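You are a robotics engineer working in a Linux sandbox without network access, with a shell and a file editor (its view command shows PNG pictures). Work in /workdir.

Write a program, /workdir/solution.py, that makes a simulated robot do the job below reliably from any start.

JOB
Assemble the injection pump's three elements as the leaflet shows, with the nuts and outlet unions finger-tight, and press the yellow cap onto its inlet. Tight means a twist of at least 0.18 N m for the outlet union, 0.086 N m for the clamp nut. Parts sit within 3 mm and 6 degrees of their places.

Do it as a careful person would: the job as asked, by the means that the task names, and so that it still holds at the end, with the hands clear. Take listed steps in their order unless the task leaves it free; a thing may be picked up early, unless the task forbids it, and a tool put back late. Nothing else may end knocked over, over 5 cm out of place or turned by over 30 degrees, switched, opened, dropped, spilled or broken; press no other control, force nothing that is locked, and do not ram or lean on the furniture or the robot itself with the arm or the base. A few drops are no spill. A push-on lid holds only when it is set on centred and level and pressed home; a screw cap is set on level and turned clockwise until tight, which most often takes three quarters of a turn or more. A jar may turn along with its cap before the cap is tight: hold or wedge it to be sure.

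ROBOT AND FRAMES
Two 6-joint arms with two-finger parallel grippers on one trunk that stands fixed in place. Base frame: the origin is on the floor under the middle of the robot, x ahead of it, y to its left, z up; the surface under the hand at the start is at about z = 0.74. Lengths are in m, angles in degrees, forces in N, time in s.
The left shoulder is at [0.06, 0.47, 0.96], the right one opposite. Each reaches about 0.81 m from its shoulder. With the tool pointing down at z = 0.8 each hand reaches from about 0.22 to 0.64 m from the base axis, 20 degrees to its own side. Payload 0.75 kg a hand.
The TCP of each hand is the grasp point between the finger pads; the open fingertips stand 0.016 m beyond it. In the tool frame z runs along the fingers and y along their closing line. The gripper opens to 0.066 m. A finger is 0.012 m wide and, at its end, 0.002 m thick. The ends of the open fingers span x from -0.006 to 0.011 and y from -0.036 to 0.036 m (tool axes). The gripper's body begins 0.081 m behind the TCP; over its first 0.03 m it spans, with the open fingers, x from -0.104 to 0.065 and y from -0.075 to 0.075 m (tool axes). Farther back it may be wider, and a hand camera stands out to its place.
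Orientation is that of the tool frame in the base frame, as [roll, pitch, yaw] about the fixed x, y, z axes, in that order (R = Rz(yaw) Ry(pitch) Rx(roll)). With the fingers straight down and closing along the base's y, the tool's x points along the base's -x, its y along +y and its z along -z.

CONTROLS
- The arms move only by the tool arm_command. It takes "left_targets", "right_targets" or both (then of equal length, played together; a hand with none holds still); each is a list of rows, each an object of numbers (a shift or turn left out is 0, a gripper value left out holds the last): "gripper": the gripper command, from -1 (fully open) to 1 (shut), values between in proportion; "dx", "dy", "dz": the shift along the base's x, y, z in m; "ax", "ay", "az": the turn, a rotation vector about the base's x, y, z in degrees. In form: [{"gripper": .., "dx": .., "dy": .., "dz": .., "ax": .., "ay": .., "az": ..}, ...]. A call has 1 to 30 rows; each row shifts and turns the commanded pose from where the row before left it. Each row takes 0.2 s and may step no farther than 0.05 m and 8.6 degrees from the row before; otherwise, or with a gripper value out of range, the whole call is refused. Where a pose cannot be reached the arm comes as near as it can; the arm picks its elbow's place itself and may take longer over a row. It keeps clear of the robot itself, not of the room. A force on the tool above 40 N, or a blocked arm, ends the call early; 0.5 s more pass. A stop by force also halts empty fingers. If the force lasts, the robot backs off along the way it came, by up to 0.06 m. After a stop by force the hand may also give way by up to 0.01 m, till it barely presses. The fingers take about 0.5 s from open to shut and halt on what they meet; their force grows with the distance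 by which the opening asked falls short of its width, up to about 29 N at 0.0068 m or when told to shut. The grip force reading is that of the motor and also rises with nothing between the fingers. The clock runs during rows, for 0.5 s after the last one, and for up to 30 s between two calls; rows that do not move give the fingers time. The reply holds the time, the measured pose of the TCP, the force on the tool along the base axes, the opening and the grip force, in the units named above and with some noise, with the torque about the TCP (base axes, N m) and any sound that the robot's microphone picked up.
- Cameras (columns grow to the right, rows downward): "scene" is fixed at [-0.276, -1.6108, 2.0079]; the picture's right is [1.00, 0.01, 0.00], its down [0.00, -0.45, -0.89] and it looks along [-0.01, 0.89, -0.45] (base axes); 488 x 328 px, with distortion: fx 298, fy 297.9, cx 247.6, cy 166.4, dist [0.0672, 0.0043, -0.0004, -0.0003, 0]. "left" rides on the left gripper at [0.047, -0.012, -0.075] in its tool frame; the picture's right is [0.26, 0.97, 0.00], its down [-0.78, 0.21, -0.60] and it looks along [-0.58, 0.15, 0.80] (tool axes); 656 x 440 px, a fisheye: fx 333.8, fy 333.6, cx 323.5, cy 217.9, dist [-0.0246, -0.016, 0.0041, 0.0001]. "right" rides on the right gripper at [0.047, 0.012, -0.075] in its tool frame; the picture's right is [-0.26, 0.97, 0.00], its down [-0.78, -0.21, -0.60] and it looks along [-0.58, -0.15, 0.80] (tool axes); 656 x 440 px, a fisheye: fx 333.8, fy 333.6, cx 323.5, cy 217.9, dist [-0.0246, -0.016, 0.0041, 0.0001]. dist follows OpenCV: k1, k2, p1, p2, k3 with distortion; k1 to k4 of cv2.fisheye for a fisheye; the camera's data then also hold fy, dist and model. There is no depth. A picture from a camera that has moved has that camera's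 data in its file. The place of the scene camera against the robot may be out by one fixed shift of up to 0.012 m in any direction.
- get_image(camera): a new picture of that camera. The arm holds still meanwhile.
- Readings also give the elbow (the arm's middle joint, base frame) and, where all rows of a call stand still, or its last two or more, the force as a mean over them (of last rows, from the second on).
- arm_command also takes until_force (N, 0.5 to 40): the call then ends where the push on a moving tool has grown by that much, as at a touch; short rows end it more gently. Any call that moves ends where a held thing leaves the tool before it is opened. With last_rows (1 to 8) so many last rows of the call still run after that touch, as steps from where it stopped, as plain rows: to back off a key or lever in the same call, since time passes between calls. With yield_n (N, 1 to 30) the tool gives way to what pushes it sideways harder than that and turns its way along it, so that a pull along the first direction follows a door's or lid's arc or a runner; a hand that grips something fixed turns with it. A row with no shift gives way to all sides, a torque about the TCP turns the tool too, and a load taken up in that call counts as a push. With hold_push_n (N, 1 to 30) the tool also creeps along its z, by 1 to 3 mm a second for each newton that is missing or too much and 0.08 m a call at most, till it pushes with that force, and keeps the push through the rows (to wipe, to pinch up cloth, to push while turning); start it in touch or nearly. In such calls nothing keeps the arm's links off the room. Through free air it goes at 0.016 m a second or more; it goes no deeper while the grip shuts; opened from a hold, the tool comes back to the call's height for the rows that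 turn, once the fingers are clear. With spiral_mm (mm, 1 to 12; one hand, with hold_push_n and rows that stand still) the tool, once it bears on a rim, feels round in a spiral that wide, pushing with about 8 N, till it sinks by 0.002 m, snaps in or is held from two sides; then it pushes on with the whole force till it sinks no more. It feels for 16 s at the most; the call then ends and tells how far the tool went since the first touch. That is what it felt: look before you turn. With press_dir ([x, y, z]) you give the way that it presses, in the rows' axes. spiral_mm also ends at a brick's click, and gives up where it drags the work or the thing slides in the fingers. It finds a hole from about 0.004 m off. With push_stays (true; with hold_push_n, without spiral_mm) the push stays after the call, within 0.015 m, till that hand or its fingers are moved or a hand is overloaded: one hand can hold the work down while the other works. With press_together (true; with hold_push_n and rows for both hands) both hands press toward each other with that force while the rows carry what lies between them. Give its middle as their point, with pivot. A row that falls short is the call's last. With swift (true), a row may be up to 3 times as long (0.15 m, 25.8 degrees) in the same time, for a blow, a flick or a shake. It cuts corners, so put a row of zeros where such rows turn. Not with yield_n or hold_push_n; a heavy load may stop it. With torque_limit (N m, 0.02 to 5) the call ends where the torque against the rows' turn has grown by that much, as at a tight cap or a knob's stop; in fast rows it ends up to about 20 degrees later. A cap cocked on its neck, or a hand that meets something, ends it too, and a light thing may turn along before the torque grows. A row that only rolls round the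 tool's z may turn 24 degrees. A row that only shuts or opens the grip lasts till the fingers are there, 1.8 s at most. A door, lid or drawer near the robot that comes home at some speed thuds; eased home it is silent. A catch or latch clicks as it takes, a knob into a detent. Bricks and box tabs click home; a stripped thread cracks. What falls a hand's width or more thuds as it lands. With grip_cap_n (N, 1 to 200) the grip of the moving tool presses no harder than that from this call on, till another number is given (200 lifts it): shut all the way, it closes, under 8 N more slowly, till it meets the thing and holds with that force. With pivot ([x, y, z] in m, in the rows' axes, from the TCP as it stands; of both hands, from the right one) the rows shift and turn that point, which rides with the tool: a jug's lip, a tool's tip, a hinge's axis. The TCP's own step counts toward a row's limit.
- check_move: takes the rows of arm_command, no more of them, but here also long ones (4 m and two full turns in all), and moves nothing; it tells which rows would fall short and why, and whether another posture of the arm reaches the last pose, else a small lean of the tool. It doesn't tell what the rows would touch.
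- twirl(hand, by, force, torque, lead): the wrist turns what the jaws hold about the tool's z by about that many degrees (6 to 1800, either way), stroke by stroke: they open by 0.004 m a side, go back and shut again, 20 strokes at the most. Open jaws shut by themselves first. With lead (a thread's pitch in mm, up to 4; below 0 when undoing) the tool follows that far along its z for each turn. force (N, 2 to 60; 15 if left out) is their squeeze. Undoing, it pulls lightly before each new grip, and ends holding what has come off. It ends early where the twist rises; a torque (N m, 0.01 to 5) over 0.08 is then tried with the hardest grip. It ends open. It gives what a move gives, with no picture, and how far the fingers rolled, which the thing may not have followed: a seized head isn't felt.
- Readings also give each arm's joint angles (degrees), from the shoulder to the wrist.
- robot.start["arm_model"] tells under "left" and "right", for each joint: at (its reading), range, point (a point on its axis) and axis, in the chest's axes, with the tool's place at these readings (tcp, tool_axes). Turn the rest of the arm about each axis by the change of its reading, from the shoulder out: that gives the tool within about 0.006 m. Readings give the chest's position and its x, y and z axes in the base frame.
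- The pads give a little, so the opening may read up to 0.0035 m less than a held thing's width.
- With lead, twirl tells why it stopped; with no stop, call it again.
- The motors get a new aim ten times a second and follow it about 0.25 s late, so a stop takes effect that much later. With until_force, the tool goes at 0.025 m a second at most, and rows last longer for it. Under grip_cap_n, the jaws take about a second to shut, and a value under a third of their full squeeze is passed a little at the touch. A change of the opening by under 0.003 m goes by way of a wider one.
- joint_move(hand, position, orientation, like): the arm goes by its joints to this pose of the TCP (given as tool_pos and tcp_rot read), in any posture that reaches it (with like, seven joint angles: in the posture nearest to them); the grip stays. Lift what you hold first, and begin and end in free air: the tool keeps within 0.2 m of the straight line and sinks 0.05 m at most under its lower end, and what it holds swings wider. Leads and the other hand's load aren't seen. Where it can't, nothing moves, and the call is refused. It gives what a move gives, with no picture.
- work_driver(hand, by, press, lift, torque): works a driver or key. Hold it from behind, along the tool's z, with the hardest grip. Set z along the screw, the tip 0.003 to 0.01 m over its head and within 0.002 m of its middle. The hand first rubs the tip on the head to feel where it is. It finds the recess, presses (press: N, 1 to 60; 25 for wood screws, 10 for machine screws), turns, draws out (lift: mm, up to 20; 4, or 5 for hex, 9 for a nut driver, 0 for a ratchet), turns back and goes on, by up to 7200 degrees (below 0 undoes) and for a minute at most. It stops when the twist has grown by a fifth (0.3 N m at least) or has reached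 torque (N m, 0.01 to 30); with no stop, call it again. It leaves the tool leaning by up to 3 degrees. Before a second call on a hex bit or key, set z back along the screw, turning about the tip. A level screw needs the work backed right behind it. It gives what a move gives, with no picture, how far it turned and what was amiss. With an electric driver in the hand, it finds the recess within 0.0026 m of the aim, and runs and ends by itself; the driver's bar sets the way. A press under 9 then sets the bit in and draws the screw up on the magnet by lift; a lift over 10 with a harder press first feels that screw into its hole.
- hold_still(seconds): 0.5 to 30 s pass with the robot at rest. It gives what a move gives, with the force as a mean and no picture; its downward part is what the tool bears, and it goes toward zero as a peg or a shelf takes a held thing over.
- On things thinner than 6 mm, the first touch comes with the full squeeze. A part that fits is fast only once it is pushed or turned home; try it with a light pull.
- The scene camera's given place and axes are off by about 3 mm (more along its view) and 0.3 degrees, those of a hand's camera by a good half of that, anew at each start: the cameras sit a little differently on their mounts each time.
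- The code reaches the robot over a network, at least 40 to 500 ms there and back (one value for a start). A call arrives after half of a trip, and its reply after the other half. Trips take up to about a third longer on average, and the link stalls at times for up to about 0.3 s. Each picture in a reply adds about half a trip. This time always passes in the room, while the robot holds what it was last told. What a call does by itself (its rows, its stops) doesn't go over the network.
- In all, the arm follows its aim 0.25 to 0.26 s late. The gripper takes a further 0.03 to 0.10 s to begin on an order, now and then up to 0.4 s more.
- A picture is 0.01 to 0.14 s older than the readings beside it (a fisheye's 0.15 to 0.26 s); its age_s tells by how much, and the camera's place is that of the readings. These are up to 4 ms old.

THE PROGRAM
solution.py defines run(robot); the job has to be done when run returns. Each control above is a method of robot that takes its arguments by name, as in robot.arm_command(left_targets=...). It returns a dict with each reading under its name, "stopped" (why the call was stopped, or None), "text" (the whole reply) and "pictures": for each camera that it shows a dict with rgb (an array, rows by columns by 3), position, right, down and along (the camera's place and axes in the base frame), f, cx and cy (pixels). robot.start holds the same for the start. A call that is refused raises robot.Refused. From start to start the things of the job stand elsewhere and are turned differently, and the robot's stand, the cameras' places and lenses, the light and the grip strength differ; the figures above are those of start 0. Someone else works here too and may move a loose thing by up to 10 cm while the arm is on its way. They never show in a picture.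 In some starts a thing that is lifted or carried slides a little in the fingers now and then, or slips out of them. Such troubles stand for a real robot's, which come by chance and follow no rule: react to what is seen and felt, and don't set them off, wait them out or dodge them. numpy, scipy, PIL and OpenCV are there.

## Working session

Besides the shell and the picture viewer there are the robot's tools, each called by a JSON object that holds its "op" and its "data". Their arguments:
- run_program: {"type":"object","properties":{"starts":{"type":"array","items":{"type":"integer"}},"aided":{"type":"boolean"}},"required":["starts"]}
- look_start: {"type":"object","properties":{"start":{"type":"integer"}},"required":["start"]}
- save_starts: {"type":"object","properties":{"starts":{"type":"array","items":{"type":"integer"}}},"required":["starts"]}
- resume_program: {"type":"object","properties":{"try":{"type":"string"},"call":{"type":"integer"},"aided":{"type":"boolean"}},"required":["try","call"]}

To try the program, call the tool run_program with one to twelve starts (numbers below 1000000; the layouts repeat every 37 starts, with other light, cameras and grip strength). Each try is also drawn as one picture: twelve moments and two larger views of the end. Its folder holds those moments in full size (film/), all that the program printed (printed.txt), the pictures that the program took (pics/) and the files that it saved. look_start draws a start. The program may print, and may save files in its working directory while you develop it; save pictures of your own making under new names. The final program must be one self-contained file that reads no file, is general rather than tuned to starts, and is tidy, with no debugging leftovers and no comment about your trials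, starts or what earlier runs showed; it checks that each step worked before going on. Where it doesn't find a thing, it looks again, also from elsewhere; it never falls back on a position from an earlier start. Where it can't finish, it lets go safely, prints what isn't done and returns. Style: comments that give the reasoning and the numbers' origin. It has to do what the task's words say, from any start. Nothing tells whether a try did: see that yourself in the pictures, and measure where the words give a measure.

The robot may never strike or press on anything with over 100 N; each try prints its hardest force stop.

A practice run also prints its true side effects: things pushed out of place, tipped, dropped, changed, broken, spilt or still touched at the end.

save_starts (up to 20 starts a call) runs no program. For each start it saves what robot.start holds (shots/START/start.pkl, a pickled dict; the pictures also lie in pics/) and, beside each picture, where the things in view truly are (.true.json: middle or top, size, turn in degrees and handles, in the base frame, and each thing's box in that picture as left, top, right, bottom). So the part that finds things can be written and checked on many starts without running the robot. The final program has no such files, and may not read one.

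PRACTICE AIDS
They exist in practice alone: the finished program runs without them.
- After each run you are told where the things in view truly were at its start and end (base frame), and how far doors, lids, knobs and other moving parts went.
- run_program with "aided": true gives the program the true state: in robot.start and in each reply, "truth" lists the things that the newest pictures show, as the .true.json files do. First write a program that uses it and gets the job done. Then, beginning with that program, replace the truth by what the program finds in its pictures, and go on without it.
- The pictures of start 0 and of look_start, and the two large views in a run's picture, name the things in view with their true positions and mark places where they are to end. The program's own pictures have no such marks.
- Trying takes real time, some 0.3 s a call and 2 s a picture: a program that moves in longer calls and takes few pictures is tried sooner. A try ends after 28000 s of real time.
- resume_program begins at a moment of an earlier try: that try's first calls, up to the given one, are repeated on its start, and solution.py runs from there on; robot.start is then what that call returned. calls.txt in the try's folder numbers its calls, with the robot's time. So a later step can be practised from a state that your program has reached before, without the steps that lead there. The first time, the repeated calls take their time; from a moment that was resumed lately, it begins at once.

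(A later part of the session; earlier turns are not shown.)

```bash
cd /workdir && cat src/30_arm.py src/24_fit.py dev/harness.py; cat build.py
```

```text
# ---------------------------------------------------------------- one arm and its camera

# The joints are springs with friction: a joint rests up to BAND to either side of its command plus its
# sag, and creeps toward the middle. Measured with small steps; the load is that of these three masses.
MASSES = (0.8, 0.9, 0.35)       # kg at the elbow, the wrist and the TCP
SAG = np.array([0, 0.156, 0.104, 0, 0.6, 0]) * DEG      # per N m
BAND = np.array([0.13, 0.12, 0.28, 0.11, 0.12, 0.15]) * DEG
BAND_GROWTH = np.array([0, 0.084, 0, 0, 0, 0]) * DEG    # per N m
EMPTY = 3 * MM                  # jaws nearer than this hold nothing


class Arm:
    """One arm: its readings, their calibration, and moves that make up for the joints' friction."""

    def __init__(self, robot, hand):
        self.robot, self.hand = robot, hand
        self.errors = np.zeros(15)      # joint offsets, shift of the shoulder, twist of the gripper
        self.heard = ''                 # sounds since this was last cleared
        self.read(robot.start)
        self.aim = None                 # commanded joint angles, while they are known
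        self.read_mount = inverse(forward(hand, self.q)) @ read_camera(robot.start['pictures'][hand])
        self.mount = self.read_mount    # the camera's true place on the gripper
        self.opening = FULL_OPENING     # as commanded
        self.trim = np.zeros(6)         # sag that the model misses in this posture, with this load
        self.held = None                # the part in the jaws, with its pose in the tool frame
        self.parked = False

    def read(self, reply):
        self.reply = reply
        self.heard += str(reply.get('heard', ''))
        self.q = read_joints(reply, self.hand)
        self.width = reply[self.hand + '_grip_width']

    def tool_at(self, q, errors):
        return pose(errors[6:9]) @ forward(self.hand, q + errors[:6]) @ nudge(np.eye(4), errors[9:])

    @property
    def tool(self):
        return self.tool_at(self.q, self.errors)

    def joints_for(self, tool):
        """The readings at which the tool truly has this pose, or None beyond reach."""
        q = backward(self.hand, pose(-self.errors[6:9]) @ tool @ inverse(nudge(np.eye(4), self.errors[9:])))
        return None if q is None else q - self.errors[:6]

    def statics(self, q):
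        """Per joint, the sag and the half width of the friction band in this posture."""
        def energy(angles):
            tool, elbow, wrist = chain(self.hand, angles)
            return 9.81 * (np.dot(MASSES, [elbow[2], wrist[2], tool[2, 3]]) + burden * apply(tool, centre)[2])

        burden, centre = (self.held.kind.mass, self.held.pose[:3, 3]) if self.held else (0, PAD)
        load = np.array([energy(q) - energy(q + d) for d in np.eye(6) * 1e-5]) / 1e-5
        return SAG * load + self.trim, BAND + BAND_GROWTH * np.abs(load)

    def look(self):
        # A picture is up to 0.26 s older than its readings, so the arm must have come to rest.
        self.rest()
        picture = self.robot.get_image(camera=self.hand)['pictures'][self.hand]
        # The arm may creep on after a move, and the picture's own data are the newest reading.
        self.q = refine_joints(self.hand, self.q, read_camera(picture) @ inverse(self.read_mount))
        view = View(picture, self.tool @ self.mount)
        view.q = self.q
        self.mask_fingers(view)
        return view

    def mask_fingers(self, view):
        view.uncover()
        for hull in finger_hulls(self.width):
            view.cover(apply(inverse(self.mount), hull), 3)

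    def measure_mount(self, views):
        """Find the camera's true place from the open fingers, which stay sharp in a blend of pictures."""
        blend = View(dict(views[0].picture, rgb=np.mean([view.rgb for view in views], 0)), self.read_mount)
        fits = [Fit([blend], finger_edges(FULL_OPENING), pose(shift), firm(2.5 * MM, 0.15 * DEG), centre=np.eye(4))
                for shift in itertools.product((-2.4 * MM, 0, 2.4 * MM), repeat=3)]
        best = max(fits, key=lambda fit: fit.match)
        self.mount = inverse(best.pose) @ self.read_mount
        for view in views:
            view.camera = self.tool_at(view.q, self.errors) @ self.mount
            self.mask_fingers(view)
        return best.match > 0.8

    def order(self, control, **arguments):
        """Make a call. It is trouble if the call is refused or cut short, or if the jaws lose their part."""
        self.aim, self.parked = None, False
        try:
            self.read(control(**arguments))
        except self.robot.Refused as refusal:
            raise Trouble('a move was refused: %s' % refusal)
        # Jaws that slide off a tight nut end the call too, which is no trouble.
        if self.reply['stopped'] and 'left the tool' not in self.reply['stopped']:
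            raise Trouble(self.reply['stopped'])
        self.check_hold()

    def check_hold(self):
        if self.held and (self.width < EMPTY or 'left the tool' in str(self.reply['stopped'])):
            raise Trouble('the %s slipped out' % self.held.kind.name)

    def jump(self, aim):
        """Command joint angles outright. Rows only add to the last command, which no reading gives."""
        tool = forward(self.hand, aim)
        angles = Rotation.from_matrix(tool[:3, :3]).as_euler('xyz', degrees=True)
        self.order(self.robot.joint_move, hand=self.hand, position=list(tool[:3, 3]), orientation=list(angles),
                   like=list(np.insert(aim / DEG, 2, 0.0)))
        self.aim = aim

    def rest(self):
        """Put each command in the middle of its band, so that the arm stays where it is."""
        try:
            self.jump(self.q - self.statics(self.q)[0])
        except Trouble:
            # Against a joint's stop or a thing this can fail. The command is then at the readings, or near.
            self.aim = self.q
            self.check_hold()

    def play(self, aims, openings=None, **options):
        """Command these joint angles, one row each (split where a row would be too long)."""
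        if self.aim is None:
            self.rest()
        rows, last, before = [], self.aim, forward(self.hand, self.aim)
        # Shift, turn, and any one joint's step: with a longer one the robot might take another posture.
        longest = np.array([40 * MM, 8.5 * DEG, 12 * DEG]) * [1, *[2.4 if options.get('swift') else 1] * 2]
        for aim, self.opening in zip(aims, openings or [self.opening] * len(aims)):
            whole = [*np.linalg.norm(gap(forward(self.hand, aim), before).reshape(2, 3), axis=1), np.abs(aim - last).max()]
            for last in np.linspace(last, aim, int((whole / longest).max()) + 2)[1:]:
                after = forward(self.hand, last)
                step = gap(after, before) * np.repeat([1, 1 / DEG], 3)
                rows.append(dict(zip(('dx', 'dy', 'dz', 'ax', 'ay', 'az'), map(float, step)),
                                 gripper=float(np.clip(1 - 2 * self.opening / FULL_OPENING, -1, 1))))
                before = after
        for k in range(0, len(rows), 30):
            self.order(self.robot.arm_command, **{self.hand + '_targets': rows[k:k + 30]}, **options)
        # The robot shortens a command that it cannot reach, and it moves one that presses by itself.
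        if not ('hold_push_n' in options or self.reply['stopped'] or any('out of reach' in key for key in self.reply)):
            self.aim = last

    def jaws(self, opening):
        if self.aim is None:
            self.rest()
        self.play([self.aim], [opening])

    def press(self, force):
        self.rest()
        self.play([self.aim] * 8, hold_push_n=force, press_dir=[0, 0, -1])

    def aims_for(self, path, slack=0.03 * DEG):
        """Commands for a run of joint angles: each joint's command leads it in the way it has to go."""
        aims, reached, way = [], self.q, np.zeros(6)
        for q in path:
            moving = np.abs(q - reached) > slack
            way, reached = np.where(moving, np.sign(q - reached), way), np.where(moving, q, reached)
            sag, band = self.statics(reached)
            aims.append(reached - sag + way * band)
        return aims

    def path_for(self, tools):
        path = [self.joints_for(tool) for tool in tools]
        if any(q is None for q in path):
            raise Trouble('a pose is out of reach')
        return path

    def follow(self, path):
        self.play(self.aims_for(path))

    def glide(self, tool, step=10 * MM):
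        """Move along a straight line to a pose, easing in and out."""
        here = self.tool
        whole = gap(tool, here)
        count = int(1.5 * max(np.linalg.norm(whole[:3]) / step, np.linalg.norm(whole[3:]) / (5 * DEG))) + 2
        self.follow(self.path_for(nudge(here, share * whole) for share in eased(count)))

    def steer(self, tool, point, tolerance):
        """Joint angles that bring a point of the tool to a pose nearby, moving as few joints as will do.

        The wrist's joints move the tool in finer steps than the others, at the price of a slight tilt."""
        here = self.tool @ pose(point)
        slope = np.array([gap(self.tool_at(self.q + d, self.errors) @ pose(point), here)
                          for d in np.eye(6) * 1e-5]).T / 1e-5 / tolerance[:, None]
        miss = gap(tool @ pose(point), here) / tolerance
        for joints in ([3, 4, 5], [0, 3, 4, 5], [1, 3, 4, 5], [2, 3, 4, 5], [0, 1, 3, 4, 5], [0, 2, 3, 4, 5]):
            step = np.zeros(6)
            step[joints] = np.linalg.lstsq(slope[:, joints], miss, rcond=None)[0]
            if np.abs(slope @ step - miss).max() < 0.6 and np.abs(step).max() < 3 * DEG:
                return self.q + step
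        return self.path_for([tool])[0]

    def hone(self, tool, point, aside, high, radius=0):
        """Bring a point of the tool, and what lies within a radius of it, to its place.

        Every move scatters by 0.5 mm, and a loaded arm may stick or overshoot by 5 mm, so it may take a few."""
        tolerance = np.r_[aside, aside, high, [min(1 * DEG, aside / (radius + MM))] * 3]
        for again in range(4):
            miss = gap(tool @ pose(point), self.tool @ pose(point))
            note('hone', miss * U6)
            if again and np.linalg.norm(miss[:3]) > (12 if self.held else 4.5) * MM:
                raise Trouble('the hand has met something')
            if np.linalg.norm([*miss[:2], miss[5] * radius]) < aside and abs(miss[2]) < high:
                return
            before, goal = self.q, self.steer(tool, point, tolerance)
            self.follow([goal])
            # Part of a miss comes back every time, so a part of it is allowed for from now on.
            self.trim = self.trim + 0.4 * (self.q - goal) * (goal != before)


    def cover(self, points, margin):
        """Blank out the convex body spanned by these points (camera frame), and margin px round it."""
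        mix = np.linspace(0, 1, 9)[:, None, None, None]
        chords = (mix * points[:, None] + (1 - mix) * points[None]).reshape(9, -1, 3)
        chords[..., 2] = np.maximum(chords[..., 2], 1 * MM)
        hull = cv2.convexHull(np.round(self.pixels(chords.reshape(-1, 3))).astype(np.int32))
        cv2.fillConvexPoly(self.clear, hull, 0)
        cv2.polylines(self.clear, [hull], True, 0, 2 * margin + 1)


def edge_rows(view, prisms, placed, others=()):
    """Edge points that the view should show: world points, pixels and picture normals."""
    eye = view.camera[:3, 3]
    spacing = 3.0 * np.linalg.norm(eye - placed[:3, 3]) / view.focal[0]
    points, tangents = visible_edges(prisms, apply(inverse(placed), eye), spacing)
    points, tangents = apply(placed, points), tangents @ placed[:3, :3].T
    pixels, normals = view.normals(points, tangents)
    seen = view.shows(pixels)
    for their_prisms, their_pose in others:
        seen[seen] = ~hidden_by(their_prisms, their_pose, points[seen], eye)
    return points[seen], pixels[seen], normals[seen]


def pixel_rates(view, points, normals, origin):
    """How far each edge point moves across its edge (px) per twist of the body about origin."""
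    pixels = view.project(points)
    slope = np.stack([((view.project(points + d) - pixels) * normals).sum(1) for d in np.eye(3) * 1e-5], 1) / 1e-5
    return np.hstack([slope, np.cross(points - origin, slope)])


def firmness(contrast):
    """Trust in a colour step, 0 to 1: grain makes steps of up to about 3 grey levels per pixel."""
    return contrast ** 2 / (contrast ** 2 + 6.0 ** 2)


class Fit:
    """A body's pose refined until its edges lie on colour steps in one or more views."""

    def __init__(self, views, prisms, start, prior, others=(), reaches=(5, 3, 2, 2), centre=None):
        """prior is the information (inverse covariance) of the twist away from centre (or start)."""
        self.pose, self.match, self.count, self.information = start, 0.0, 0, np.zeros((6, 6))
        centre = start if centre is None else centre
        bleed = 0.0     # bright sides bleed over dark ones by a part of a pixel
        for reach in reaches:
            found = []
            for view in views:
                points, pixels, normals = edge_rows(view, prisms, self.pose, others)
                if len(points):
                    found.append([pixel_rates(view, points, normals, self.pose[:3, 3]),
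                                  *view.steps(pixels, normals, reach)])
            if not found:
                return
            rates, offsets, contrast, side = (np.vstack(column) for column in zip(*found))
            trust, away, step = firmness(contrast), gap(self.pose, centre), np.zeros(6)
            for spread in np.geomspace(0.6 * reach, max(0.55, 0.2 * reach), 6):
                misses = offsets + bleed * side - (rates @ step)[:, None]
                weights = trust / (1 + (misses / spread) ** 2) ** 2
                best = np.arange(len(rates)), weights.argmax(1)
                rows = np.c_[rates, -side[best]]
                # Errors along one edge go together, so a point counts for less than its own scatter.
                normal = rows.T @ (rows * weights[best][:, None]) / 1.0 ** 2
                pull = rows.T @ (weights[best] * offsets[best]) / 1.0 ** 2
                normal[6, 6] += 1 / 0.3 ** 2
                whole = normal.copy()
                whole[:6, :6] += prior
                pull[:6] -= prior @ away
                *step, bleed = np.linalg.solve(whole, pull)
                step = np.array(step)
            self.pose = nudge(self.pose, step)
        self.information = normal[:6, :6] - np.outer(normal[:6, 6], normal[6, :6]) / normal[6, 6]
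        self.count = len(rates)
        self.match = float((trust * np.exp(-0.5 * (misses / 0.8) ** 2)).max(1).mean())

    def sure(self, match, count):
        return self.match >= match and self.count >= count


def best_fit(views, prisms, starts, prior, others=(), fit=None):
    """The best of the fits from several starts, given with the likeliest first.

    A fit only finds edges within about 1.5 mm of its start. Right ones match by 0.5 to 0.9, wrong ones
    by 0.2 to 0.5, so a later start has to do clearly better, and a match of 0.68 ends the search."""
    for start in starts:
        if fit and fit.sure(0.68, 40):
            break
        rival = Fit(views, prisms, start, prior, others, reaches=(6, 4, 3, 2, 2))
        if not fit or rival.sure(fit.match + 0.03, fit.count / 2) or rival.count > 2 * fit.count:
            fit = rival
    return fit


def around(placed, steps):
    """A pose, and then its neighbours these steps away."""
    ways = sorted(itertools.product((0, -1, 1), repeat=len(steps)), key=np.count_nonzero)
    return [pose(way @ steps) @ placed for way in ways]


def firm(shift, tilt, spin=None):
    """Information of a pose known to these standard errors; shift may be one per axis."""
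    return np.diag(1 / np.r_[np.ones(3) * shift, tilt, tilt, tilt if spin is None else spin] ** 2)


def about(information, axes, lever):
    """Information given in these axes about a point at lever from a body's origin, restated for Fit."""
    move = np.kron(np.eye(2), axes.T)
    move[:3, 3:] = axes.T @ np.cross(np.eye(3), lever).T
    return move.T @ information @ move


import sys; sys.path[:0]=['/workdir','/workdir/dev']
import pickle,time,io,os,json,traceback
import lib
from lib import *
np.set_printoptions(precision=2,suppress=True,linewidth=170)
U6=np.repeat([1000,1/DEG],3)
TRUE_PUMP=np.array([0.565,0.030,0.863])
class Tap:
    """logs every call; pictures go to separate files"""
    cur=None
    def __init__(s,robot,n=0):
        s._r=robot; s.start=robot.start; s.Refused=robot.Refused; s.log=[]; s.t0=time.time(); s.state=robot.start; s.n=n; s.truth={}; s.wait=0; s.pics=0; Tap.cur=s
    def __getattr__(s,name):
        f=getattr(s._r,name)
        def g(**k):
            t=time.time()
            try: r=f(**k)
            except s.Refused as e: s.n+=1; note('REFUSED',name,str(e)[:200]); raise
            s.n+=1; s.wait+=time.time()-t
            if 'left_tool_pos' in r: s.state=r
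            if name=='get_image': s.last=r; s.pics+=1
            if r.get('heard') or r.get('stopped') or any('reach' in a for a in r): note('!!',name,r.get('heard'),r.get('stopped'),[a for a in r if 'reach' in a])
            s.log.append((s.n,name,{a:(b if not a.endswith('targets') else np.array([list(x.values()) for x in b],np.float32)) for a,b in k.items()},{a:b for a,b in r.items() if a not in('pictures','text') or (a=='text' and r.get('stopped'))},time.time()-t)); return r
        return g
    def save(s): pickle.dump(s.log,open('log.pkl','wb')); print('wall %.0f (robot %.0f) cpu %.0f calls %d pics %d MB %d'%(time.time()-s.t0,s.wait,time.process_time(),s.n,s.pics,__import__('resource').getrusage(0).ru_maxrss/1000))
KN={k.name:k for k in KINDS}
def pid(o):
    if isinstance(o,View) and hasattr(o,'n'): return 'view:%s:%d'%(getattr(o,'run',os.path.basename(os.getcwd())),o.n)
    if isinstance(o,Tap): return 'robot'
    if isinstance(o,Kind): return 'kind:'+o.name
    if isinstance(o,Place): return 'plac:%d'%PLACES.index(o)
class P(pickle.Pickler): persistent_id=staticmethod(pid)
def dump(o,f):
    with open(f,'wb') as h: P(h).dump(o)
def undump(f,robot=None):
    u=pickle.Unpickler(open(f,'rb')); u.persistent_load=lambda p: robot if p=='robot' else firstview(p) if p[:4]=='view' else KN[p[5:]] if p[:4]=='kind' else PLACES[int(p[5:])] if p[:4]=='plac' else KN[p[5:]].holder; return u.load()
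def firstview(p):
    _,run,n=p.split(':'); v=loadview(run,int(n)); v.run=run; v.stale=True; return v
def refresh(B):
    for v in B.first_views:
        a=B.arms[v.hand]; v.camera=a.tool_at(v.q,a.errors)@a.mount
def checkpoint(job,name,R): dump((R.n,job),'ck_%s.pkl'%name); note('== ck',name,'call',R.n,'t',R.state.get('t'),'wall',int(time.time()-R.t0))
def resume(robot,name=None):
    """finds the newest checkpoint of this start whose readings match robot.start"""
    import glob
    if not robot.start.get('t'): return Tap(robot),None,None
    st=os.getcwd().split('_')[-1]; best=None
    for f in sorted(glob.glob('/workdir/runs/*_%s/ck_%s.pkl'%(st,name or '*')),key=os.path.getmtime,reverse=True)[:300]:
        R=Tap(robot)
        try: n,job=undump(f,R)
        except Exception as e: continue
        rep=max((a.reply for a in job.arms.values()),key=lambda r:r['t'])
        d=max(np.abs(np.array(rep[h+'_tool_pos'])-robot.start[h+'_tool_pos']).max() for h in HANDS)*1000+abs(rep['t']-robot.start['t'])/max(10,0.03*rep['t'])
        if best is None or d<best[0]-0.3: best=(d,f,R,n,job)
    if best is None or best[0]>8: raise SystemExit('no checkpoint for t=%s %s'%(robot.start['t'],best and best[:2]))
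    d,f,R,n,job=best; R.n=n; Tap.cur=R; print('resumed from',f[14:],'%.1f'%d)
    job.__class__=Job; refresh(job)
    class Z: start=pickle.load(open('/workdir/shots/0/start.pkl','rb'))
    for k,v in Job(Z).__dict__.items(): job.__dict__.setdefault(k,v)
    for a in job.arms.values():
        for k,v in Arm(Z,a.hand).__dict__.items(): a.__dict__.setdefault(k,v)
        a.read(robot.start); a.aim=None; a.trim=np.zeros(6)
    return R,job,os.path.basename(f)[3:-4]
_look=Arm.look
def look(self):
    v=_look(self); R=self.robot
    if isinstance(R,Tap):
        v.n=R.n; v.truth=R.last.get('truth'); J=getattr(Tap,'job',None)
        os.makedirs('v',exist_ok=True); dump(dict(hand=self.hand,picture=v.picture,camera=v.camera,clear=np.packbits(v.clear),q=v.q,tool=self.tool,width=self.width,held=self.held,truth=v.truth,mount=self.mount,
            world=J and (J.pump,J.loose,list(J.built.values()),J.layout)),'v/%04d.pkl'%R.n)
    return v
Arm.look=look
def loadview(run,n):
    import glob
    d=undump(glob.glob(f'/workdir/runs/{run}*/v/%04d.pkl'%n if '_' not in run else f'/workdir/runs/{run}/v/%04d.pkl'%n)[0]); v=View(d['picture'],d['camera']); v.clear=np.unpackbits(d['clear']).reshape(440,656)
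    for k in ('hand','q','tool','width','held','truth','mount','world'): setattr(v,k,d.get(k))
    v.n=n; return v
def viewlist(run):
    import glob
    return sorted(int(os.path.basename(f)[:4]) for f in glob.glob(f'/workdir/runs/{run}*/v/*.pkl' if '_' not in run else f'/workdir/runs/{run}/v/*.pkl'))
def truth(v,name):
    T=v.reply.get('truth') if isinstance(v,Arm) else [t for w in v for t in w.truth or []] if isinstance(v,list) else getattr(v,'truth',None)
    return [(t['centre'],t['yaw'],t.get('tilt'),t['foot_top_z']) for t in (T or []) if name.split()[-1] in t['name'].split()[-1]]
def fmt(x): return ('%.2f'%x if abs(x)>0.07 or x==0 else '%.4f'%x) if isinstance(x,float) else '['+' '.join('%.1f'%y for y in x.round(1)+0)+']' if isinstance(x,np.ndarray) else str(x)
OUT=[None]
def note(*w):
    line='%s '%(Tap.cur.n if Tap.cur else '')+' '.join(map(fmt,w))
    if OUT[0]: OUT[0].write(line+'\n'); OUT[0].flush()
    else: print(line)
def Truth(v,kind,placed,B):
    """true centre minus that of this pose (mm, pump axes); true yaw, tilt; true foot height over the pump's top"""
    T=truth(v,kind.name)
    if not T: return 'T-'
    q=apply(inverse(B.pump),apply(placed,kind.height/2*UP))+TRUE_PUMP
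    t=min(T,key=lambda t:np.linalg.norm(np.array(t[0])-q)); d=(np.array(t[0])-q)*1000
    return 'T%s y%d t%s z%d'%(fmt(d),t[1],t[2],round((t[3][0]-TRUE_PUMP[2])*1000)) if np.linalg.norm(d)<130 else 'T--'
def note_trouble(B):
    note('TROUBLE',traceback.format_exc().strip().split('\n')[-1][:200],[l.split(' in ')[-1] for l in traceback.format_exc().split('\n') if 'File' in l])
    if Tap.cur: checkpoint(B,'trouble%d'%Tap.cur.n,Tap.cur)
    if Tap.quick and 'was found' in traceback.format_exc().strip().split('\n')[-1]: raise RuntimeError('given up')
lib.note=note; lib.U6=U6; lib.Truth=Truth; lib.note_trouble=note_trouble
def full(robot,only=None,drops={},noscrew=(),limit=9e9):
    """the whole job, going on after failures"""
    OUT[0]=open('notes.txt','w'); R,B,name=resume(robot); failed=[]
    try:
        if B is None:
            Tap.job=B=Job(R); B.todo=list(range(len(PLACES))); B.survey(); note('missing',[k.name for k in B.missing()]); checkpoint(B,'survey',R)
        Tap.job=B
        if not hasattr(B,'todo'): B.todo=list(range(len(B.built),len(PLACES)))
        if name and name.startswith('trouble'): B.clear_hands()
        while B.todo:
            k=B.todo[0]; place=PLACES[k]
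            if (only is None or k in only) and not any(f.kind is PLATE and place.kind is NUT or np.allclose(f.pose[:2,3],place.pose[:2,3]) and f.kind is not PLATE and place.kind is not PLATE for f in failed):
                note('-----',place.name); Tap.drop=drops.get(k); Tap.noscrew=k in noscrew
                try: B.mount(place)
                except Exception as e:
                    print('FAILED',place.name,repr(e)[:150]); note('FAILED',traceback.format_exc()); failed.append(place)
                    if not any(p.kind is place.kind for p in B.loose): place.kind.count-=1
                    try: B.clear_hands()
                    except Exception as e: note('FAILED to clear',repr(e))
                    if len(failed)>3: break
                if time.time()-R.t0>limit: break
            B.todo.pop(0); checkpoint(B,'p%02d'%k,R)
        B.retire()
        print('built',len(B.built))
    finally: R.save()
_search=Bench.search
def search(self,*a,**k):
    import fcntl
    with open('/tmp/search%d.lock'%(os.getpid()%3),'w') as f:
        fcntl.flock(f,fcntl.LOCK_EX); return _search(self,*a,**k)
Bench.search=search

# practice drops, and leaving threads out
Tap.quick=False; Tap.drop=None; Tap.noscrew=False; Tap.armed=False
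_insert=Job.insert; _follow=Arm.follow; _fasten=Job.fasten; _settle=Job.settle
def insert(self,plan,place):
    Tap.armed=Tap.drop is not None
    return _insert(self,plan,place)
def follow(self,path):
    if Tap.armed and self.held and len(path)>6 and Tap.drop>1: Tap.drop-=1
    elif Tap.armed and self.held and len(path)>6:
        cut=max(1,int(len(path)*Tap.drop)); Tap.drop=None; Tap.armed=False; held=self.held; aims=self.aims_for(path[:cut+2]); self.held=None
        try: self.play(aims,[0]*(cut-1)+[min(self.width+12*MM,FULL_OPENING)]*(len(aims)-cut+1))
        finally: self.held=held; note('DROP',held.kind.name,apply(self.tool,PAD)/MM)
        raise Trouble('practice drop')
    return _follow(self,path)
def fasten(self,plan,place):
    if Tap.noscrew: self.let_go(plan.arm); return True
    return _fasten(self,plan,place)
def settle(self,plan,place,fast):
    if Tap.noscrew: return self.record(place,Part(place.kind,lifted(place.pose,place.stop)))
    return _settle(self,plan,place,fast)
Job.insert=insert; Arm.follow=follow; Job.fasten=fasten; Job.settle=settle
import glob,re
text=''.join(open(f).read() for f in sorted(glob.glob('/workdir/src/*.py')))
open('/workdir/lib.py','w').write(text)
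text=text.replace('def note(*words):\n    pass\n\n\n','')
text=''.join(l for l in text.splitlines(True) if not re.match(r'\s*note(_trouble)?\(',l))
text=re.sub(r'\n+(# -{20,} )',r'\n\n\n\1',text)
open('/workdir/final.py','w').write(text)
compile(text,'final','exec')
```

```bash
cd /workdir && for s in 51 52 15; do echo "=== $s"; grep -v '^ *~' runs/044_start$s/notes.txt | cut -c1-190 | tail -42; done
```

```text
=== 51
125   candidate valve seat 0.50 0.00 [463.6 272.9 749.5] 99.81 T[-4.5 56.1 2.5] y-52 t0 z-123
186 plan 9.82
187 fetch left barrel 9.82 45.00 -50.13 0.0144 0.0340
190 inspect [-1.1 1.4 0.3 0.0 0.0 -0.2] 0.72 233 T[2.5 -1.6 0.5] y-90 t0 z-117
191 hone [1.6 -0.5 -0.3 -0.1 -0.3 0.1]
192 hone [0.0 -0.5 -0.6 -0.4 0.0 -0.3]
194 closed 28.90 [-0.4 0.4 0.4 0.6 0.0 0.2]
197 in hand [2.8 -2.6 0.6 -1.8 -2.2 -3.0] 0.63 375 T[2.1 -1.7 1.0] y-93 t2 z-83
197 carried [650.2 628.1 554.3 476.1 442.1 435.8 443.7 310.7 307.5 271.9 199.9 87.8 -0.8 -23.6 781.5 796.6 819.2 828.6 830.0 813.7 800.0]
199 carried [443.3 444.6 445.7 445.9 445.2 444.2 443.7 -22.5 -23.2 -23.9 -24.2 -24.1 -23.8 -23.6 802.9 816.5 835.3 855.9 874.8 888.7 894.1]
200 carried [444.3 446.5 467.7 511.3 551.0 567.2 568.5 -21.3 -21.9 -25.0 -26.2 -21.3 -17.0 -16.2 890.3 894.1 907.0 916.4 911.6 899.8 894.1]
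204 in hand [0.2 0.0 0.0 -0.1 -0.3 0.4] 0.53 375 T[-1.2 -0.5 -0.2] y-90 t1 z6
204 pump [1.3 0.7 0.8 0.0 0.1 0.1] 0.78 365
204 hone [-0.1 -0.9 -2.4 -0.3 0.3 -0.5]
205 hone [1.1 0.2 4.0 -0.6 0.0 0.0]
206 hone [-0.8 0.7 0.2 -0.2 0.4 -0.4]
207 hone [-1.2 0.3 0.7 -0.3 0.6 -0.5]
209   at 26.00 [-0.1 -0.6 28.0 -0.1 -0.1]
210   at 15.00 [-0.6 0.1 15.8 0.0 0.1]
211   at 4.00 [-0.6 -0.4 6.5 0.0 0.1]
212   at -2.00 [-0.1 -1.0 1.8 -0.1 0.0]
217 pump [0.7 0.5 0.4 0.0 0.1 0.1] 0.77 594
217 locate [0.0 0.3 0.7 0.5 0.1 -0.8] 0.61 207 T[-0.7 -0.5 -0.1] y-91 t0 z-35
217 == ck p00 call 217 t 347.10 wall 363
217 == ck p01 call 217 t 347.10 wall 363
217 == ck p02 call 217 t 347.10 wall 363
217 == ck p03 call 217 t 347.10 wall 363
217 == ck p04 call 217 t 347.10 wall 363
217 == ck p05 call 217 t 347.10 wall 363
217 == ck p06 call 217 t 347.10 wall 363
217 == ck p07 call 217 t 347.10 wall 363
217 == ck p08 call 217 t 347.10 wall 363
217 == ck p09 call 217 t 347.10 wall 363
217 == ck p10 call 217 t 347.10 wall 363
217 == ck p11 call 217 t 347.10 wall 363
217 == ck p12 call 217 t 347.10 wall 363
217 == ck p13 call 217 t 347.10 wall 363
217 == ck p14 call 217 t 347.10 wall 363
217 == ck p15 call 217 t 347.10 wall 363
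217 == ck p16 call 217 t 347.10 wall 363
217 == ck p17 call 217 t 347.10 wall 363
217 == ck p18 call 217 t 347.10 wall 363
=== 52
124   candidate valve seat 0.49 0.0485 [485.4 135.3 749.5] 101.48 T--
124   candidate valve seat 0.39 0.15 [510.4 226.4 749.9] 100.81 T[-54.4 51.5 1.9] y-90 t0 z-123
124 plan 9.95
124 fetch left barrel 9.95 45.00 -40.84 0.0223 0.0374
127 inspect [-0.8 0.7 1.6 0.0 0.0 -1.3] 0.58 229 T[1.1 -0.2 -1.2] y-90 t0 z-117
128 hone [1.9 0.1 -0.3 -0.2 -0.3 -0.1]
129 hone [1.0 0.4 -0.6 -0.3 0.0 -0.1]
131 closed 29.00 [-1.1 0.0 0.7 0.6 0.0 -0.1]
134 in hand [2.0 -1.5 -0.2 -0.6 -1.0 3.6] 0.71 379 T[0.8 0.6 -0.3] y-87 t0 z-81
134 carried [655.9 631.8 565.5 485.8 451.1 437.0 442.4 356.3 349.0 303.1 203.4 83.7 -5.9 -32.0 783.6 807.6 838.2 853.8 850.7 823.9 800.0]
136 carried [442.3 442.3 444.2 445.3 444.7 443.3 442.4 -32.0 -32.0 -32.4 -32.7 -32.5 -32.2 -32.0 805.0 805.0 822.7 845.8 868.9 886.7 893.8]
137 carried [442.2 444.4 465.7 509.5 549.6 566.0 567.3 -30.2 -30.9 -34.1 -35.7 -31.7 -27.7 -26.9 892.7 896.5 909.0 917.6 911.9 899.6 893.8]
141 in hand [-0.3 0.1 0.1 -0.1 0.1 0.0] 0.60 381 T[-0.1 0.5 -0.1] y-90 t0 z5
141 pump [0.3 -0.4 0.0 -0.1 0.1 0.0] 0.75 396
141 hone [0.2 -0.9 -2.0 -0.1 0.0 0.0]
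142 hone [0.5 -0.5 0.9 0.0 0.0 0.0]
143 hone [0.2 -0.2 0.9 0.0 0.1 0.0]
144   at 26.00 [0.0 -0.9 24.9 -0.1 -0.1]
145   at 15.00 [0.0 -0.8 14.5 -0.1 -0.2]
146   at 4.00 [-0.1 -0.7 4.4 -0.2 -0.2]
147   at -2.00 [0.9 -1.3 2.5 -0.5 -0.4]
152 pump [0.2 -0.2 1.1 -0.1 0.1 0.0] 0.77 654
152 locate [-0.1 0.0 1.8 -0.5 -0.4 -0.8] 0.61 227 T[0.0 -0.1 -1.9] y-90 t0 z-35
152 == ck p00 call 152 t 284.70 wall 354
152 == ck p01 call 152 t 284.70 wall 354
152 == ck p02 call 152 t 284.70 wall 354
152 == ck p03 call 152 t 284.70 wall 354
152 == ck p04 call 152 t 284.70 wall 354
152 == ck p05 call 152 t 284.70 wall 354
152 == ck p06 call 152 t 284.70 wall 354
152 == ck p07 call 152 t 284.70 wall 354
152 == ck p08 call 152 t 284.70 wall 354
152 == ck p09 call 152 t 284.70 wall 354
152 == ck p10 call 152 t 284.70 wall 354
152 == ck p11 call 152 t 284.70 wall 354
152 == ck p12 call 152 t 284.70 wall 354
152 == ck p13 call 152 t 284.70 wall 354
152 == ck p14 call 152 t 284.70 wall 354
152 == ck p15 call 152 t 284.70 wall 354
152 == ck p16 call 152 t 284.70 wall 354
152 == ck p17 call 152 t 284.70 wall 354
152 == ck p18 call 152 t 284.70 wall 354
=== 15
111   candidate valve seat 0.45 0.23 [484.4 248.7 749.5] 102.64 T[-27.1 30.0 1.8] y-90 t0 z-123
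111   candidate valve seat 0.43 0.09 [487.0 134.1 749.5] 101.14 T--
111   candidate valve seat 0.41 0.24 [513.4 350.6 749.3] 100.81 T[85.1 7.7 2.0] y-93 t0 z-123
111   candidate valve seat 0.35 0.21 [478.0 283.6 749.5] 100.37 T[-20.3 -4.9 1.9] y-90 t0 z-123
111 plan 9.93
111 fetch left barrel 9.93 45.00 -40.71 0.0095 0.0313
114 inspect [-0.5 0.2 0.8 0.1 0.0 -0.1] 0.67 229 T[0.2 -0.5 0.2] y-90 t0 z-117
115 hone [1.5 -0.5 -0.7 -0.2 -0.3 0.2]
116 hone [0.2 0.5 -0.2 -0.6 -0.1 -0.3]
118 closed 29.50 [-0.9 -0.6 0.2 0.7 0.3 0.1]
121 in hand [2.2 -1.2 1.1 -1.1 -1.9 0.5] 0.63 367 T[0.8 -0.5 -0.4] y-90 t1 z-80
121 carried [657.1 616.6 515.6 422.0 416.5 428.9 444.0 356.7 350.3 311.0 238.7 119.9 7.3 -31.6 785.0 800.2 814.2 817.7 823.4 814.0 800.0]
123 carried [443.6 443.6 445.5 446.6 446.1 444.8 444.0 -31.3 -31.3 -31.8 -32.1 -32.0 -31.8 -31.6 805.5 805.5 823.1 846.0 868.8 886.3 893.3]
124 carried [442.3 444.6 466.2 510.7 551.1 567.6 568.9 -31.0 -31.6 -35.0 -36.6 -31.8 -27.3 -26.4 891.2 895.1 907.9 916.9 911.4 899.1 893.3]
128 in hand [0.3 -0.1 -0.2 -0.1 -0.2 0.8] 0.58 378 T[-1.0 0.9 -0.9] y-90 t0 z6
128 pump [0.4 -0.2 0.9 -0.1 0.1 0.0] 0.83 411
128 hone [0.2 -0.4 -1.9 0.0 0.3 -0.8]
129   at 26.00 [0.5 -0.7 25.9 -0.1 -0.2]
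130   at 15.00 [0.2 -0.7 16.2 -0.1 -0.1]
131   at 4.00 [0.0 -0.9 5.4 -0.2 -0.1]
132   at -2.00 [0.4 -1.3 1.1 -0.4 -0.2]
137 pump [-0.2 0.0 0.9 0.0 0.1 0.0] 0.83 614
137 locate [0.1 0.2 0.8 0.3 0.1 -0.3] 0.65 218 T[-0.1 -0.1 -0.7] y-90 t0 z-35
137 == ck p00 call 137 t 246.90 wall 268
137 == ck p01 call 137 t 246.90 wall 268
137 == ck p02 call 137 t 246.90 wall 268
137 == ck p03 call 137 t 246.90 wall 268
137 == ck p04 call 137 t 246.90 wall 268
137 == ck p05 call 137 t 246.90 wall 268
137 == ck p06 call 137 t 246.90 wall 268
137 == ck p07 call 137 t 246.90 wall 268
137 == ck p08 call 137 t 246.90 wall 268
137 == ck p09 call 137 t 246.90 wall 268
137 == ck p10 call 137 t 246.90 wall 268
137 == ck p11 call 137 t 246.90 wall 268
137 == ck p12 call 137 t 246.90 wall 268
137 == ck p13 call 137 t 246.90 wall 268
137 == ck p14 call 137 t 246.90 wall 268
137 == ck p15 call 137 t 246.90 wall 268
137 == ck p16 call 137 t 246.90 wall 268
137 == ck p17 call 137 t 246.90 wall 268
137 == ck p18 call 137 t 246.90 wall 268
```

```bash
cd /workdir && for s in 51 52 15; do echo "=== $s"; grep -v '^ *~' runs/044_start$s/notes.txt | grep -v 'ck p' | grep -v carried | cut -c1-150 | head -48 | awk '!/candidate/ || ++n<=6 || /found/'; cat runs/044_start$s/printed.txt | cut -c1-300 | head -20; done; ls runs/044_start51
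```

```text
=== 51
87   candidate clamp plate 0.82 0.00 [656.4 -277.3 760.4] 0.09 T[-3.6 0.9 -0.1] y-90 t0 z-107
87 found clamp plate 0.82 [656.4 -277.3 760.4]
87   candidate clamp plate 0.67 0.00 [656.9 -327.7 759.8] 0.08 T[-4.1 51.3 0.4] y-90 t0 z-107
87   candidate clamp plate 0.65 0.00 [656.7 -227.4 760.1] 0.11 T[-3.7 -49.0 0.1] y-90 t0 z-107
87   candidate valve seat 0.85 0.00 [697.7 122.0 750.9] 0.0007 T[-0.9 1.6 1.1] y-125 t0 z-123
87 found valve seat 0.85 [697.7 122.0 750.9]
87   candidate clamp nut 0.65 0.00 [447.5 -297.7 745.6] 0.0087 T[-2.6 0.8 1.7] y-58 t0 z-123
87 found clamp nut 0.65 [447.5 -297.7 745.6]
87   candidate clamp nut 0.49 0.00 [501.9 367.6 745.3] 0.0019 T--
87 missing []
87 == ck survey call 87 t 122.70 wall 120
87 ----- barrel at y = -50 mm
87 rake valve seat [697.7 122.0 750.9] [-8.7 49.2 0.0] 7.73
88 fetch left barrel 7.73 10.00 -34.69 0.0156 35.00
91 inspect [-1.4 1.1 0.1 0.0 0.0 -1.2] 0.63 207 T[2.8 -1.5 0.9] y-90 t0 z-117
92 hone [0.1 0.0 -0.7 0.0 -0.2 -0.3]
94 closed 29.30 [-1.1 0.4 1.1 0.0 0.5 0.3]
97 in hand [2.8 -0.5 0.4 -0.6 -2.6 4.3] 0.64 289 T[2.0 -2.0 1.0] y-86 t2 z-81
100 in hand [-0.1 0.0 -0.1 0.0 0.2 0.2] 0.59 288 T[-1.0 -0.2 -0.1] y-115 t35 z-90
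101 hone [-0.4 -1.6 1.2 -0.4 0.3 0.0]
102 hone [0.3 -0.8 0.7 -0.3 0.2 0.1]
107 in hand [0.4 0.1 -0.2 0.1 -0.3 0.0] 0.59 288 T[-0.8 1.4 0.6] y-90 t1 z-96
108 hone [1.9 -1.6 1.9 -0.4 -0.6 -0.1]
109 hone [1.1 -0.2 1.4 -0.1 -0.3 -0.1]
110 down [-0.1 -0.2 1.0 -0.1 0.0 0.1]
186 plan 9.82
187 fetch left barrel 9.82 45.00 -50.13 0.0144 0.0340
190 inspect [-1.1 1.4 0.3 0.0 0.0 -0.2] 0.72 233 T[2.5 -1.6 0.5] y-90 t0 z-117
191 hone [1.6 -0.5 -0.3 -0.1 -0.3 0.1]
192 hone [0.0 -0.5 -0.6 -0.4 0.0 -0.3]
194 closed 28.90 [-0.4 0.4 0.4 0.6 0.0 0.2]
197 in hand [2.8 -2.6 0.6 -1.8 -2.2 -3.0] 0.63 375 T[2.1 -1.7 1.0] y-93 t2 z-83
204 in hand [0.2 0.0 0.0 -0.1 -0.3 0.4] 0.53 375 T[-1.2 -0.5 -0.2] y-90 t1 z6
204 pump [1.3 0.7 0.8 0.0 0.1 0.1] 0.78 365
204 hone [-0.1 -0.9 -2.4 -0.3 0.3 -0.5]
205 hone [1.1 0.2 4.0 -0.6 0.0 0.0]
206 hone [-0.8 0.7 0.2 -0.2 0.4 -0.4]
207 hone [-1.2 0.3 0.7 -0.3 0.6 -0.5]
209   at 26.00 [-0.1 -0.6 28.0 -0.1 -0.1]
210   at 15.00 [-0.6 0.1 15.8 0.0 0.1]
211   at 4.00 [-0.6 -0.4 6.5 0.0 0.1]
212   at -2.00 [-0.1 -1.0 1.8 -0.1 0.0]
217 pump [0.7 0.5 0.4 0.0 0.1 0.1] 0.77 594
217 locate [0.0 0.3 0.7 0.5 0.1 -0.8] 0.61 207 T[-0.7 -0.5 -0.1] y-91 t0 z-35
built 1
wall 368 (robot 294) cpu 52 calls 220 pics 59 MB 389
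=== 52
73 missing []
73 == ck survey call 73 t 90.30 wall 98
73 ----- barrel at y = -50 mm
73 rake valve seat [677.0 96.9 750.9] [-11.3 64.0 0.0] 3.98
74 fetch left barrel 3.98 30.00 -23.96 0.0354 35.00
77 inspect [-0.5 0.6 0.1 0.0 0.0 0.6] 0.62 212 T[0.8 0.1 -0.2] y-90 t0 z-117
78 hone [0.5 0.0 0.0 -0.2 -0.2 0.1]
80 closed 29.00 [-1.0 0.1 -0.1 0.3 0.4 -0.1]
81 !! arm_command None stopped in row 14 (left hand): the held thing left the tool; the commanded pose is now the measured one []
81 TROUBLE lib.Trouble: the barrel slipped out ['mount', 'attempt', 'rake_out', '<genexpr>', 'rake', 'fetch', 'glide', 'follow', 'follow', 'play', 'or
81 == ck trouble81 call 81 t 135.80 wall 158
85 rake valve seat [677.0 96.9 750.9] [-11.3 64.0 0.0] 5.04
85 fetch left barrel 5.04 30.00 -23.96 0.0285 35.00
88 inspect [-1.1 0.3 0.0 0.0 0.0 0.1] 0.65 214 T[1.3 0.3 0.2] y-90 t0 z-117
89 hone [1.4 -0.8 0.0 -0.2 0.0 0.2]
90 hone [0.9 -0.1 -0.2 0.0 0.1 0.0]
92 closed 29.20 [-0.6 0.2 0.5 0.0 -0.2 0.0]
95 in hand [1.9 -0.6 1.3 -0.3 -1.1 -0.8] 0.64 332 T[0.6 -0.1 -0.1] y-91 t1 z-79
98 in hand [-1.1 1.0 -1.0 1.3 -1.2 -3.3] 0.54 335 T[-0.7 1.1 -1.6] y-94 t33 z-88
99 hone [1.6 -0.2 1.9 -0.4 -0.1 0.3]
100 hone [0.1 -0.9 2.4 -0.5 0.2 0.0]
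106 in hand [0.7 -0.3 0.1 -0.4 -0.7 -0.1] 0.61 334 T[0.0 0.2 -0.4] y-90 t1 z-99
107 hone [1.6 -2.3 0.6 -0.4 -0.2 -0.3]
108 hone [0.5 0.9 -0.1 0.5 0.2 0.0]
109 down [0.8 -1.1 2.2 -0.2 -0.2 -0.1]
124   candidate barrel 0.98 0.00 [655.6 237.9 776.9] 0.0622 T[0.6 -0.1 -0.2] y-104 t0 z-117
124 found barrel 0.98 [655.6 237.9 776.9]
124   candidate barrel 0.79 0.00 [656.6 237.7 775.0] 0.0444 T[-0.4 0.1 1.7] y-104 t0 z-117
124   candidate valve seat 0.86 0.00 [686.0 150.2 751.8] 0.0066 T[-0.2 0.2 -0.1] y-107 t0 z-123
124 found valve seat 0.86 [686.0 150.2 751.8]
124   candidate valve seat 0.49 0.0485 [485.4 135.3 749.5] 101.48 T--
124   candidate valve seat 0.39 0.15 [510.4 226.4 749.9] 100.81 T[-54.4 51.5 1.9] y-90 t0 z-123
124 plan 9.95
124 fetch left barrel 9.95 45.00 -40.84 0.0223 0.0374
127 inspect [-0.8 0.7 1.6 0.0 0.0 -1.3] 0.58 229 T[1.1 -0.2 -1.2] y-90 t0 z-117
128 hone [1.9 0.1 -0.3 -0.2 -0.3 -0.1]
129 hone [1.0 0.4 -0.6 -0.3 0.0 -0.1]
131 closed 29.00 [-1.1 0.0 0.7 0.6 0.0 -0.1]
134 in hand [2.0 -1.5 -0.2 -0.6 -1.0 3.6] 0.71 379 T[0.8 0.6 -0.3] y-87 t0 z-81
141 in hand [-0.3 0.1 0.1 -0.1 0.1 0.0] 0.60 381 T[-0.1 0.5 -0.1] y-90 t0 z5
141 pump [0.3 -0.4 0.0 -0.1 0.1 0.0] 0.75 396
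141 hone [0.2 -0.9 -2.0 -0.1 0.0 0.0]
142 hone [0.5 -0.5 0.9 0.0 0.0 0.0]
143 hone [0.2 -0.2 0.9 0.0 0.1 0.0]
144   at 26.00 [0.0 -0.9 24.9 -0.1 -0.1]
145   at 15.00 [0.0 -0.8 14.5 -0.1 -0.2]
146   at 4.00 [-0.1 -0.7 4.4 -0.2 -0.2]
147   at -2.00 [0.9 -1.3 2.5 -0.5 -0.4]
barrel at y = -50 mm: the barrel slipped out
built 1
wall 361 (robot 259) cpu 67 calls 155 pics 36 MB 283
=== 15
73 missing []
73 == ck survey call 73 t 96.70 wall 105
73 ----- barrel at y = -50 mm
73 rake valve seat [678.4 98.0 750.3] [-8.7 49.2 0.0] 5.80
74 fetch left barrel 5.80 30.00 -23.96 0.0152 35.00
77 inspect [-0.4 0.1 1.0 0.0 0.0 -0.3] 0.74 214 T[-0.2 0.1 0.4] y-90 t0 z-117
78 hone [1.0 -0.8 -0.9 -0.2 -0.3 -0.3]
79 hone [-0.6 0.1 -0.7 -0.1 0.2 0.0]
81 closed 29.20 [-0.3 0.2 -0.1 0.2 0.1 0.0]
84 in hand [0.3 0.3 0.9 0.2 -0.1 -0.8] 0.62 330 T[0.4 0.2 0.3] y-91 t1 z-81
87 in hand [-0.2 -0.1 0.0 -0.1 0.1 -0.2] 0.57 332 T[-0.1 1.0 -0.9] y-89 t34 z-84
88 hone [-0.5 -0.4 -0.4 -0.1 0.2 0.1]
94 in hand [-0.1 0.1 0.2 0.1 -0.2 -0.2] 0.61 331 T[0.0 1.1 -0.4] y-90 t0 z-95
95 hone [0.4 1.1 -2.1 0.5 -0.1 -0.1]
96 down [0.0 -2.1 1.4 -0.6 -0.2 0.1]
111   candidate valve seat 1.08 0.00 [664.9 150.5 750.8] 0.0042 T[-0.9 -0.1 0.4] y-88 t0 z-123
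111 found valve seat 1.08 [664.9 150.5 750.8]
111   candidate valve seat 0.62 0.00 [669.8 149.4 749.0] 103.14 T[-5.8 1.0 2.2] y-88 t0 z-123
111   candidate valve seat 0.54 0.10 [657.2 152.7 750.7] 177.23 T[6.9 -2.2 0.6] y-88 t0 z-123
111   candidate valve seat 0.50 0.00 [667.0 139.7 748.8] 100.67 T[-3.1 10.7 2.5] y-88 t0 z-123
111   candidate valve seat 0.47 0.22 [484.5 262.0 749.4] 102.79 T[-27.1 16.6 1.9] y-90 t0 z-123
111   candidate valve seat 0.45 0.23 [484.4 248.7 749.5] 102.64 T[-27.1 30.0 1.8] y-90 t0 z-123
111 plan 9.93
111 fetch left barrel 9.93 45.00 -40.71 0.0095 0.0313
114 inspect [-0.5 0.2 0.8 0.1 0.0 -0.1] 0.67 229 T[0.2 -0.5 0.2] y-90 t0 z-117
115 hone [1.5 -0.5 -0.7 -0.2 -0.3 0.2]
116 hone [0.2 0.5 -0.2 -0.6 -0.1 -0.3]
118 closed 29.50 [-0.9 -0.6 0.2 0.7 0.3 0.1]
121 in hand [2.2 -1.2 1.1 -1.1 -1.9 0.5] 0.63 367 T[0.8 -0.5 -0.4] y-90 t1 z-80
128 in hand [0.3 -0.1 -0.2 -0.1 -0.2 0.8] 0.58 378 T[-1.0 0.9 -0.9] y-90 t0 z6
128 pump [0.4 -0.2 0.9 -0.1 0.1 0.0] 0.83 411
128 hone [0.2 -0.4 -1.9 0.0 0.3 -0.8]
129   at 26.00 [0.5 -0.7 25.9 -0.1 -0.2]
130   at 15.00 [0.2 -0.7 16.2 -0.1 -0.1]
131   at 4.00 [0.0 -0.9 5.4 -0.2 -0.1]
132   at -2.00 [0.4 -1.3 1.1 -0.4 -0.2]
137 pump [-0.2 0.0 0.9 0.0 0.1 0.0] 0.83 614
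137 locate [0.1 0.2 0.8 0.3 0.1 -0.3] 0.65 218 T[-0.1 -0.1 -0.7] y-90 t0 z-35
built 1
wall 275 (robot 218) cpu 38 calls 140 pics 35 MB 280
calls.txt
ck_p00.pkl
ck_p01.pkl
ck_p02.pkl
ck_p03.pkl
ck_p04.pkl
ck_p05.pkl
ck_p06.pkl
ck_p07.pkl
ck_p08.pkl
ck_p09.pkl
ck_p10.pkl
ck_p11.pkl
ck_p12.pkl
ck_p13.pkl
ck_p14.pkl
ck_p15.pkl
ck_p16.pkl
ck_p17.pkl
ck_p18.pkl
ck_survey.pkl
film
film.png
log.pkl
notes.txt
pics
printed.txt
solution.py
v
```

```bash
cd /workdir && grep -E 'candidate|found' runs/044_start51/notes.txt | cut -c1-150 | sed -n 8,60p; cat dev/fs.py; cat dev/t81.py; tail -5 runs/044_start51/calls.txt
```

```text
87 found clamp nut 0.65 [447.5 -297.7 745.6]
87   candidate clamp nut 0.49 0.00 [501.9 367.6 745.3] 0.0019 T--
125   candidate valve seat 0.51 0.0670 [485.2 142.1 749.5] 103.20 T--
125   candidate valve seat 0.50 0.00 [463.6 272.9 749.5] 99.81 T[-4.5 56.1 2.5] y-52 t0 z-123
# helpers for search tests on stored hunts
from harness import *
import harness
from dbg import overlay
class Z: start=pickle.load(open('/workdir/shots/0/start.pkl','rb'))
def hunt_views(run,a,b): return [loadview(run,n) for n in viewlist(run) if a<n<=b]
def bench(run,ck):
    n,B=undump(f'/workdir/runs/{run}/ck_{ck}.pkl',None); hasattr(B,'first_views') and refresh(B); return B
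def to_base(B,p): return apply(B.pump,np.array(p)-TRUE_PUMP)
def crops(V,spot,count=8,half=60,k=2.5,bodies=()):
    vs=sorted((v for v in V if v.shows(v.project(spot[None]))[0]),key=lambda v:np.linalg.norm(v.camera[:3,3]-spot))[:count]; ims=[]
    for v in vs:
        c=v.project(spot[None])[0].astype(int); im=cv2.copyMakeBorder(v.rgb,half,half,half,half,cv2.BORDER_CONSTANT)[c[1]:c[1]+2*half,c[0]:c[0]+2*half]
        im=cv2.resize(np.ascontiguousarray(im[:,:,::-1]),None,fx=k,fy=k,interpolation=cv2.INTER_CUBIC)
        for pr,T in bodies:
            for p in (edge_rows(v,pr,T)[1]-c+half+0.5)*k-0.5: cv2.circle(im,tuple(np.rint(p).astype(int)),1,(0,0,255),-1)
        im=np.ascontiguousarray(im[::-1,::-1]); cv2.putText(im,'%d %.0f'%(v.n,1000*np.linalg.norm(v.camera[:3,3]-spot)),(3,14),0,0.5,(0,255,255),1); ims.append(im)
    return ims
def save(ims,cols=4,f='/workdir/pics/m1.png'):
    ims=list(ims)
    while len(ims)%cols: ims.append(ims[0]*0)
    cv2.imwrite(f,np.vstack([np.hstack(ims[i:i+cols]) for i in range(0,len(ims),cols)]))
def truths(V,name):
    T={}
    for v in V:
        for t in v.truth or []:
            if name in t['name']: T[tuple(t['centre'])]=t
    return list(T.values())
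import sys; sys.path[:0]=['/workdir','/workdir/dev']
from fs import *
def desc(B,plan):
    if not plan.arm: return 'none'
    t=plan.goal@plan.grip; p=plan.part.pose@plan.grip
    return '%.1f %s %s w%.0f pick lean %.0f head %.0f; goal %s tilt %.0f lean %.0f head %.0f q %s'%(plan.merit,plan.arm.hand,plan.part.kind.name,plan.width*1000,np.arccos(-p[2,2])/DEG,heading_of(p)/DEG,(plan.goal[:3,3]*1000).round(),tilt_of(plan.goal)/DEG,np.arccos(-t[2,2])/DEG,heading_of(t)/DEG,(plan.arm.joints_for(t)/DEG).round())
class Stop(Exception): pass
def fetch(self,plan): print('   ',desc(self,plan)); raise Stop
if __name__=='__main__':
  Job.fetch=fetch
  for run in ('043_start51','043_start52'):
    B=bench(run,'survey'); B.record(PLACES[0],None); t=time.time()
    try: B.rake_out()
    except Stop: pass
    print(time.time()-t)
  B=bench('043_start53','trouble191'); B.layout=B.layout[:19]; p=[p for p in B.loose if p.kind is PLATE][0]; print(desc(B,B.plan_shift(p)))
  p.pose=pose([0.666,-0.257,0.749],rot_z(10*DEG)@rot_y(25*DEG)); print(desc(B,B.plan_shift(p)))
216 347.1 s joint_move
217 347.2 s get_image
218 349.2 s arm_command
219 353.0 s arm_command
220 357.6 s arm_command
```

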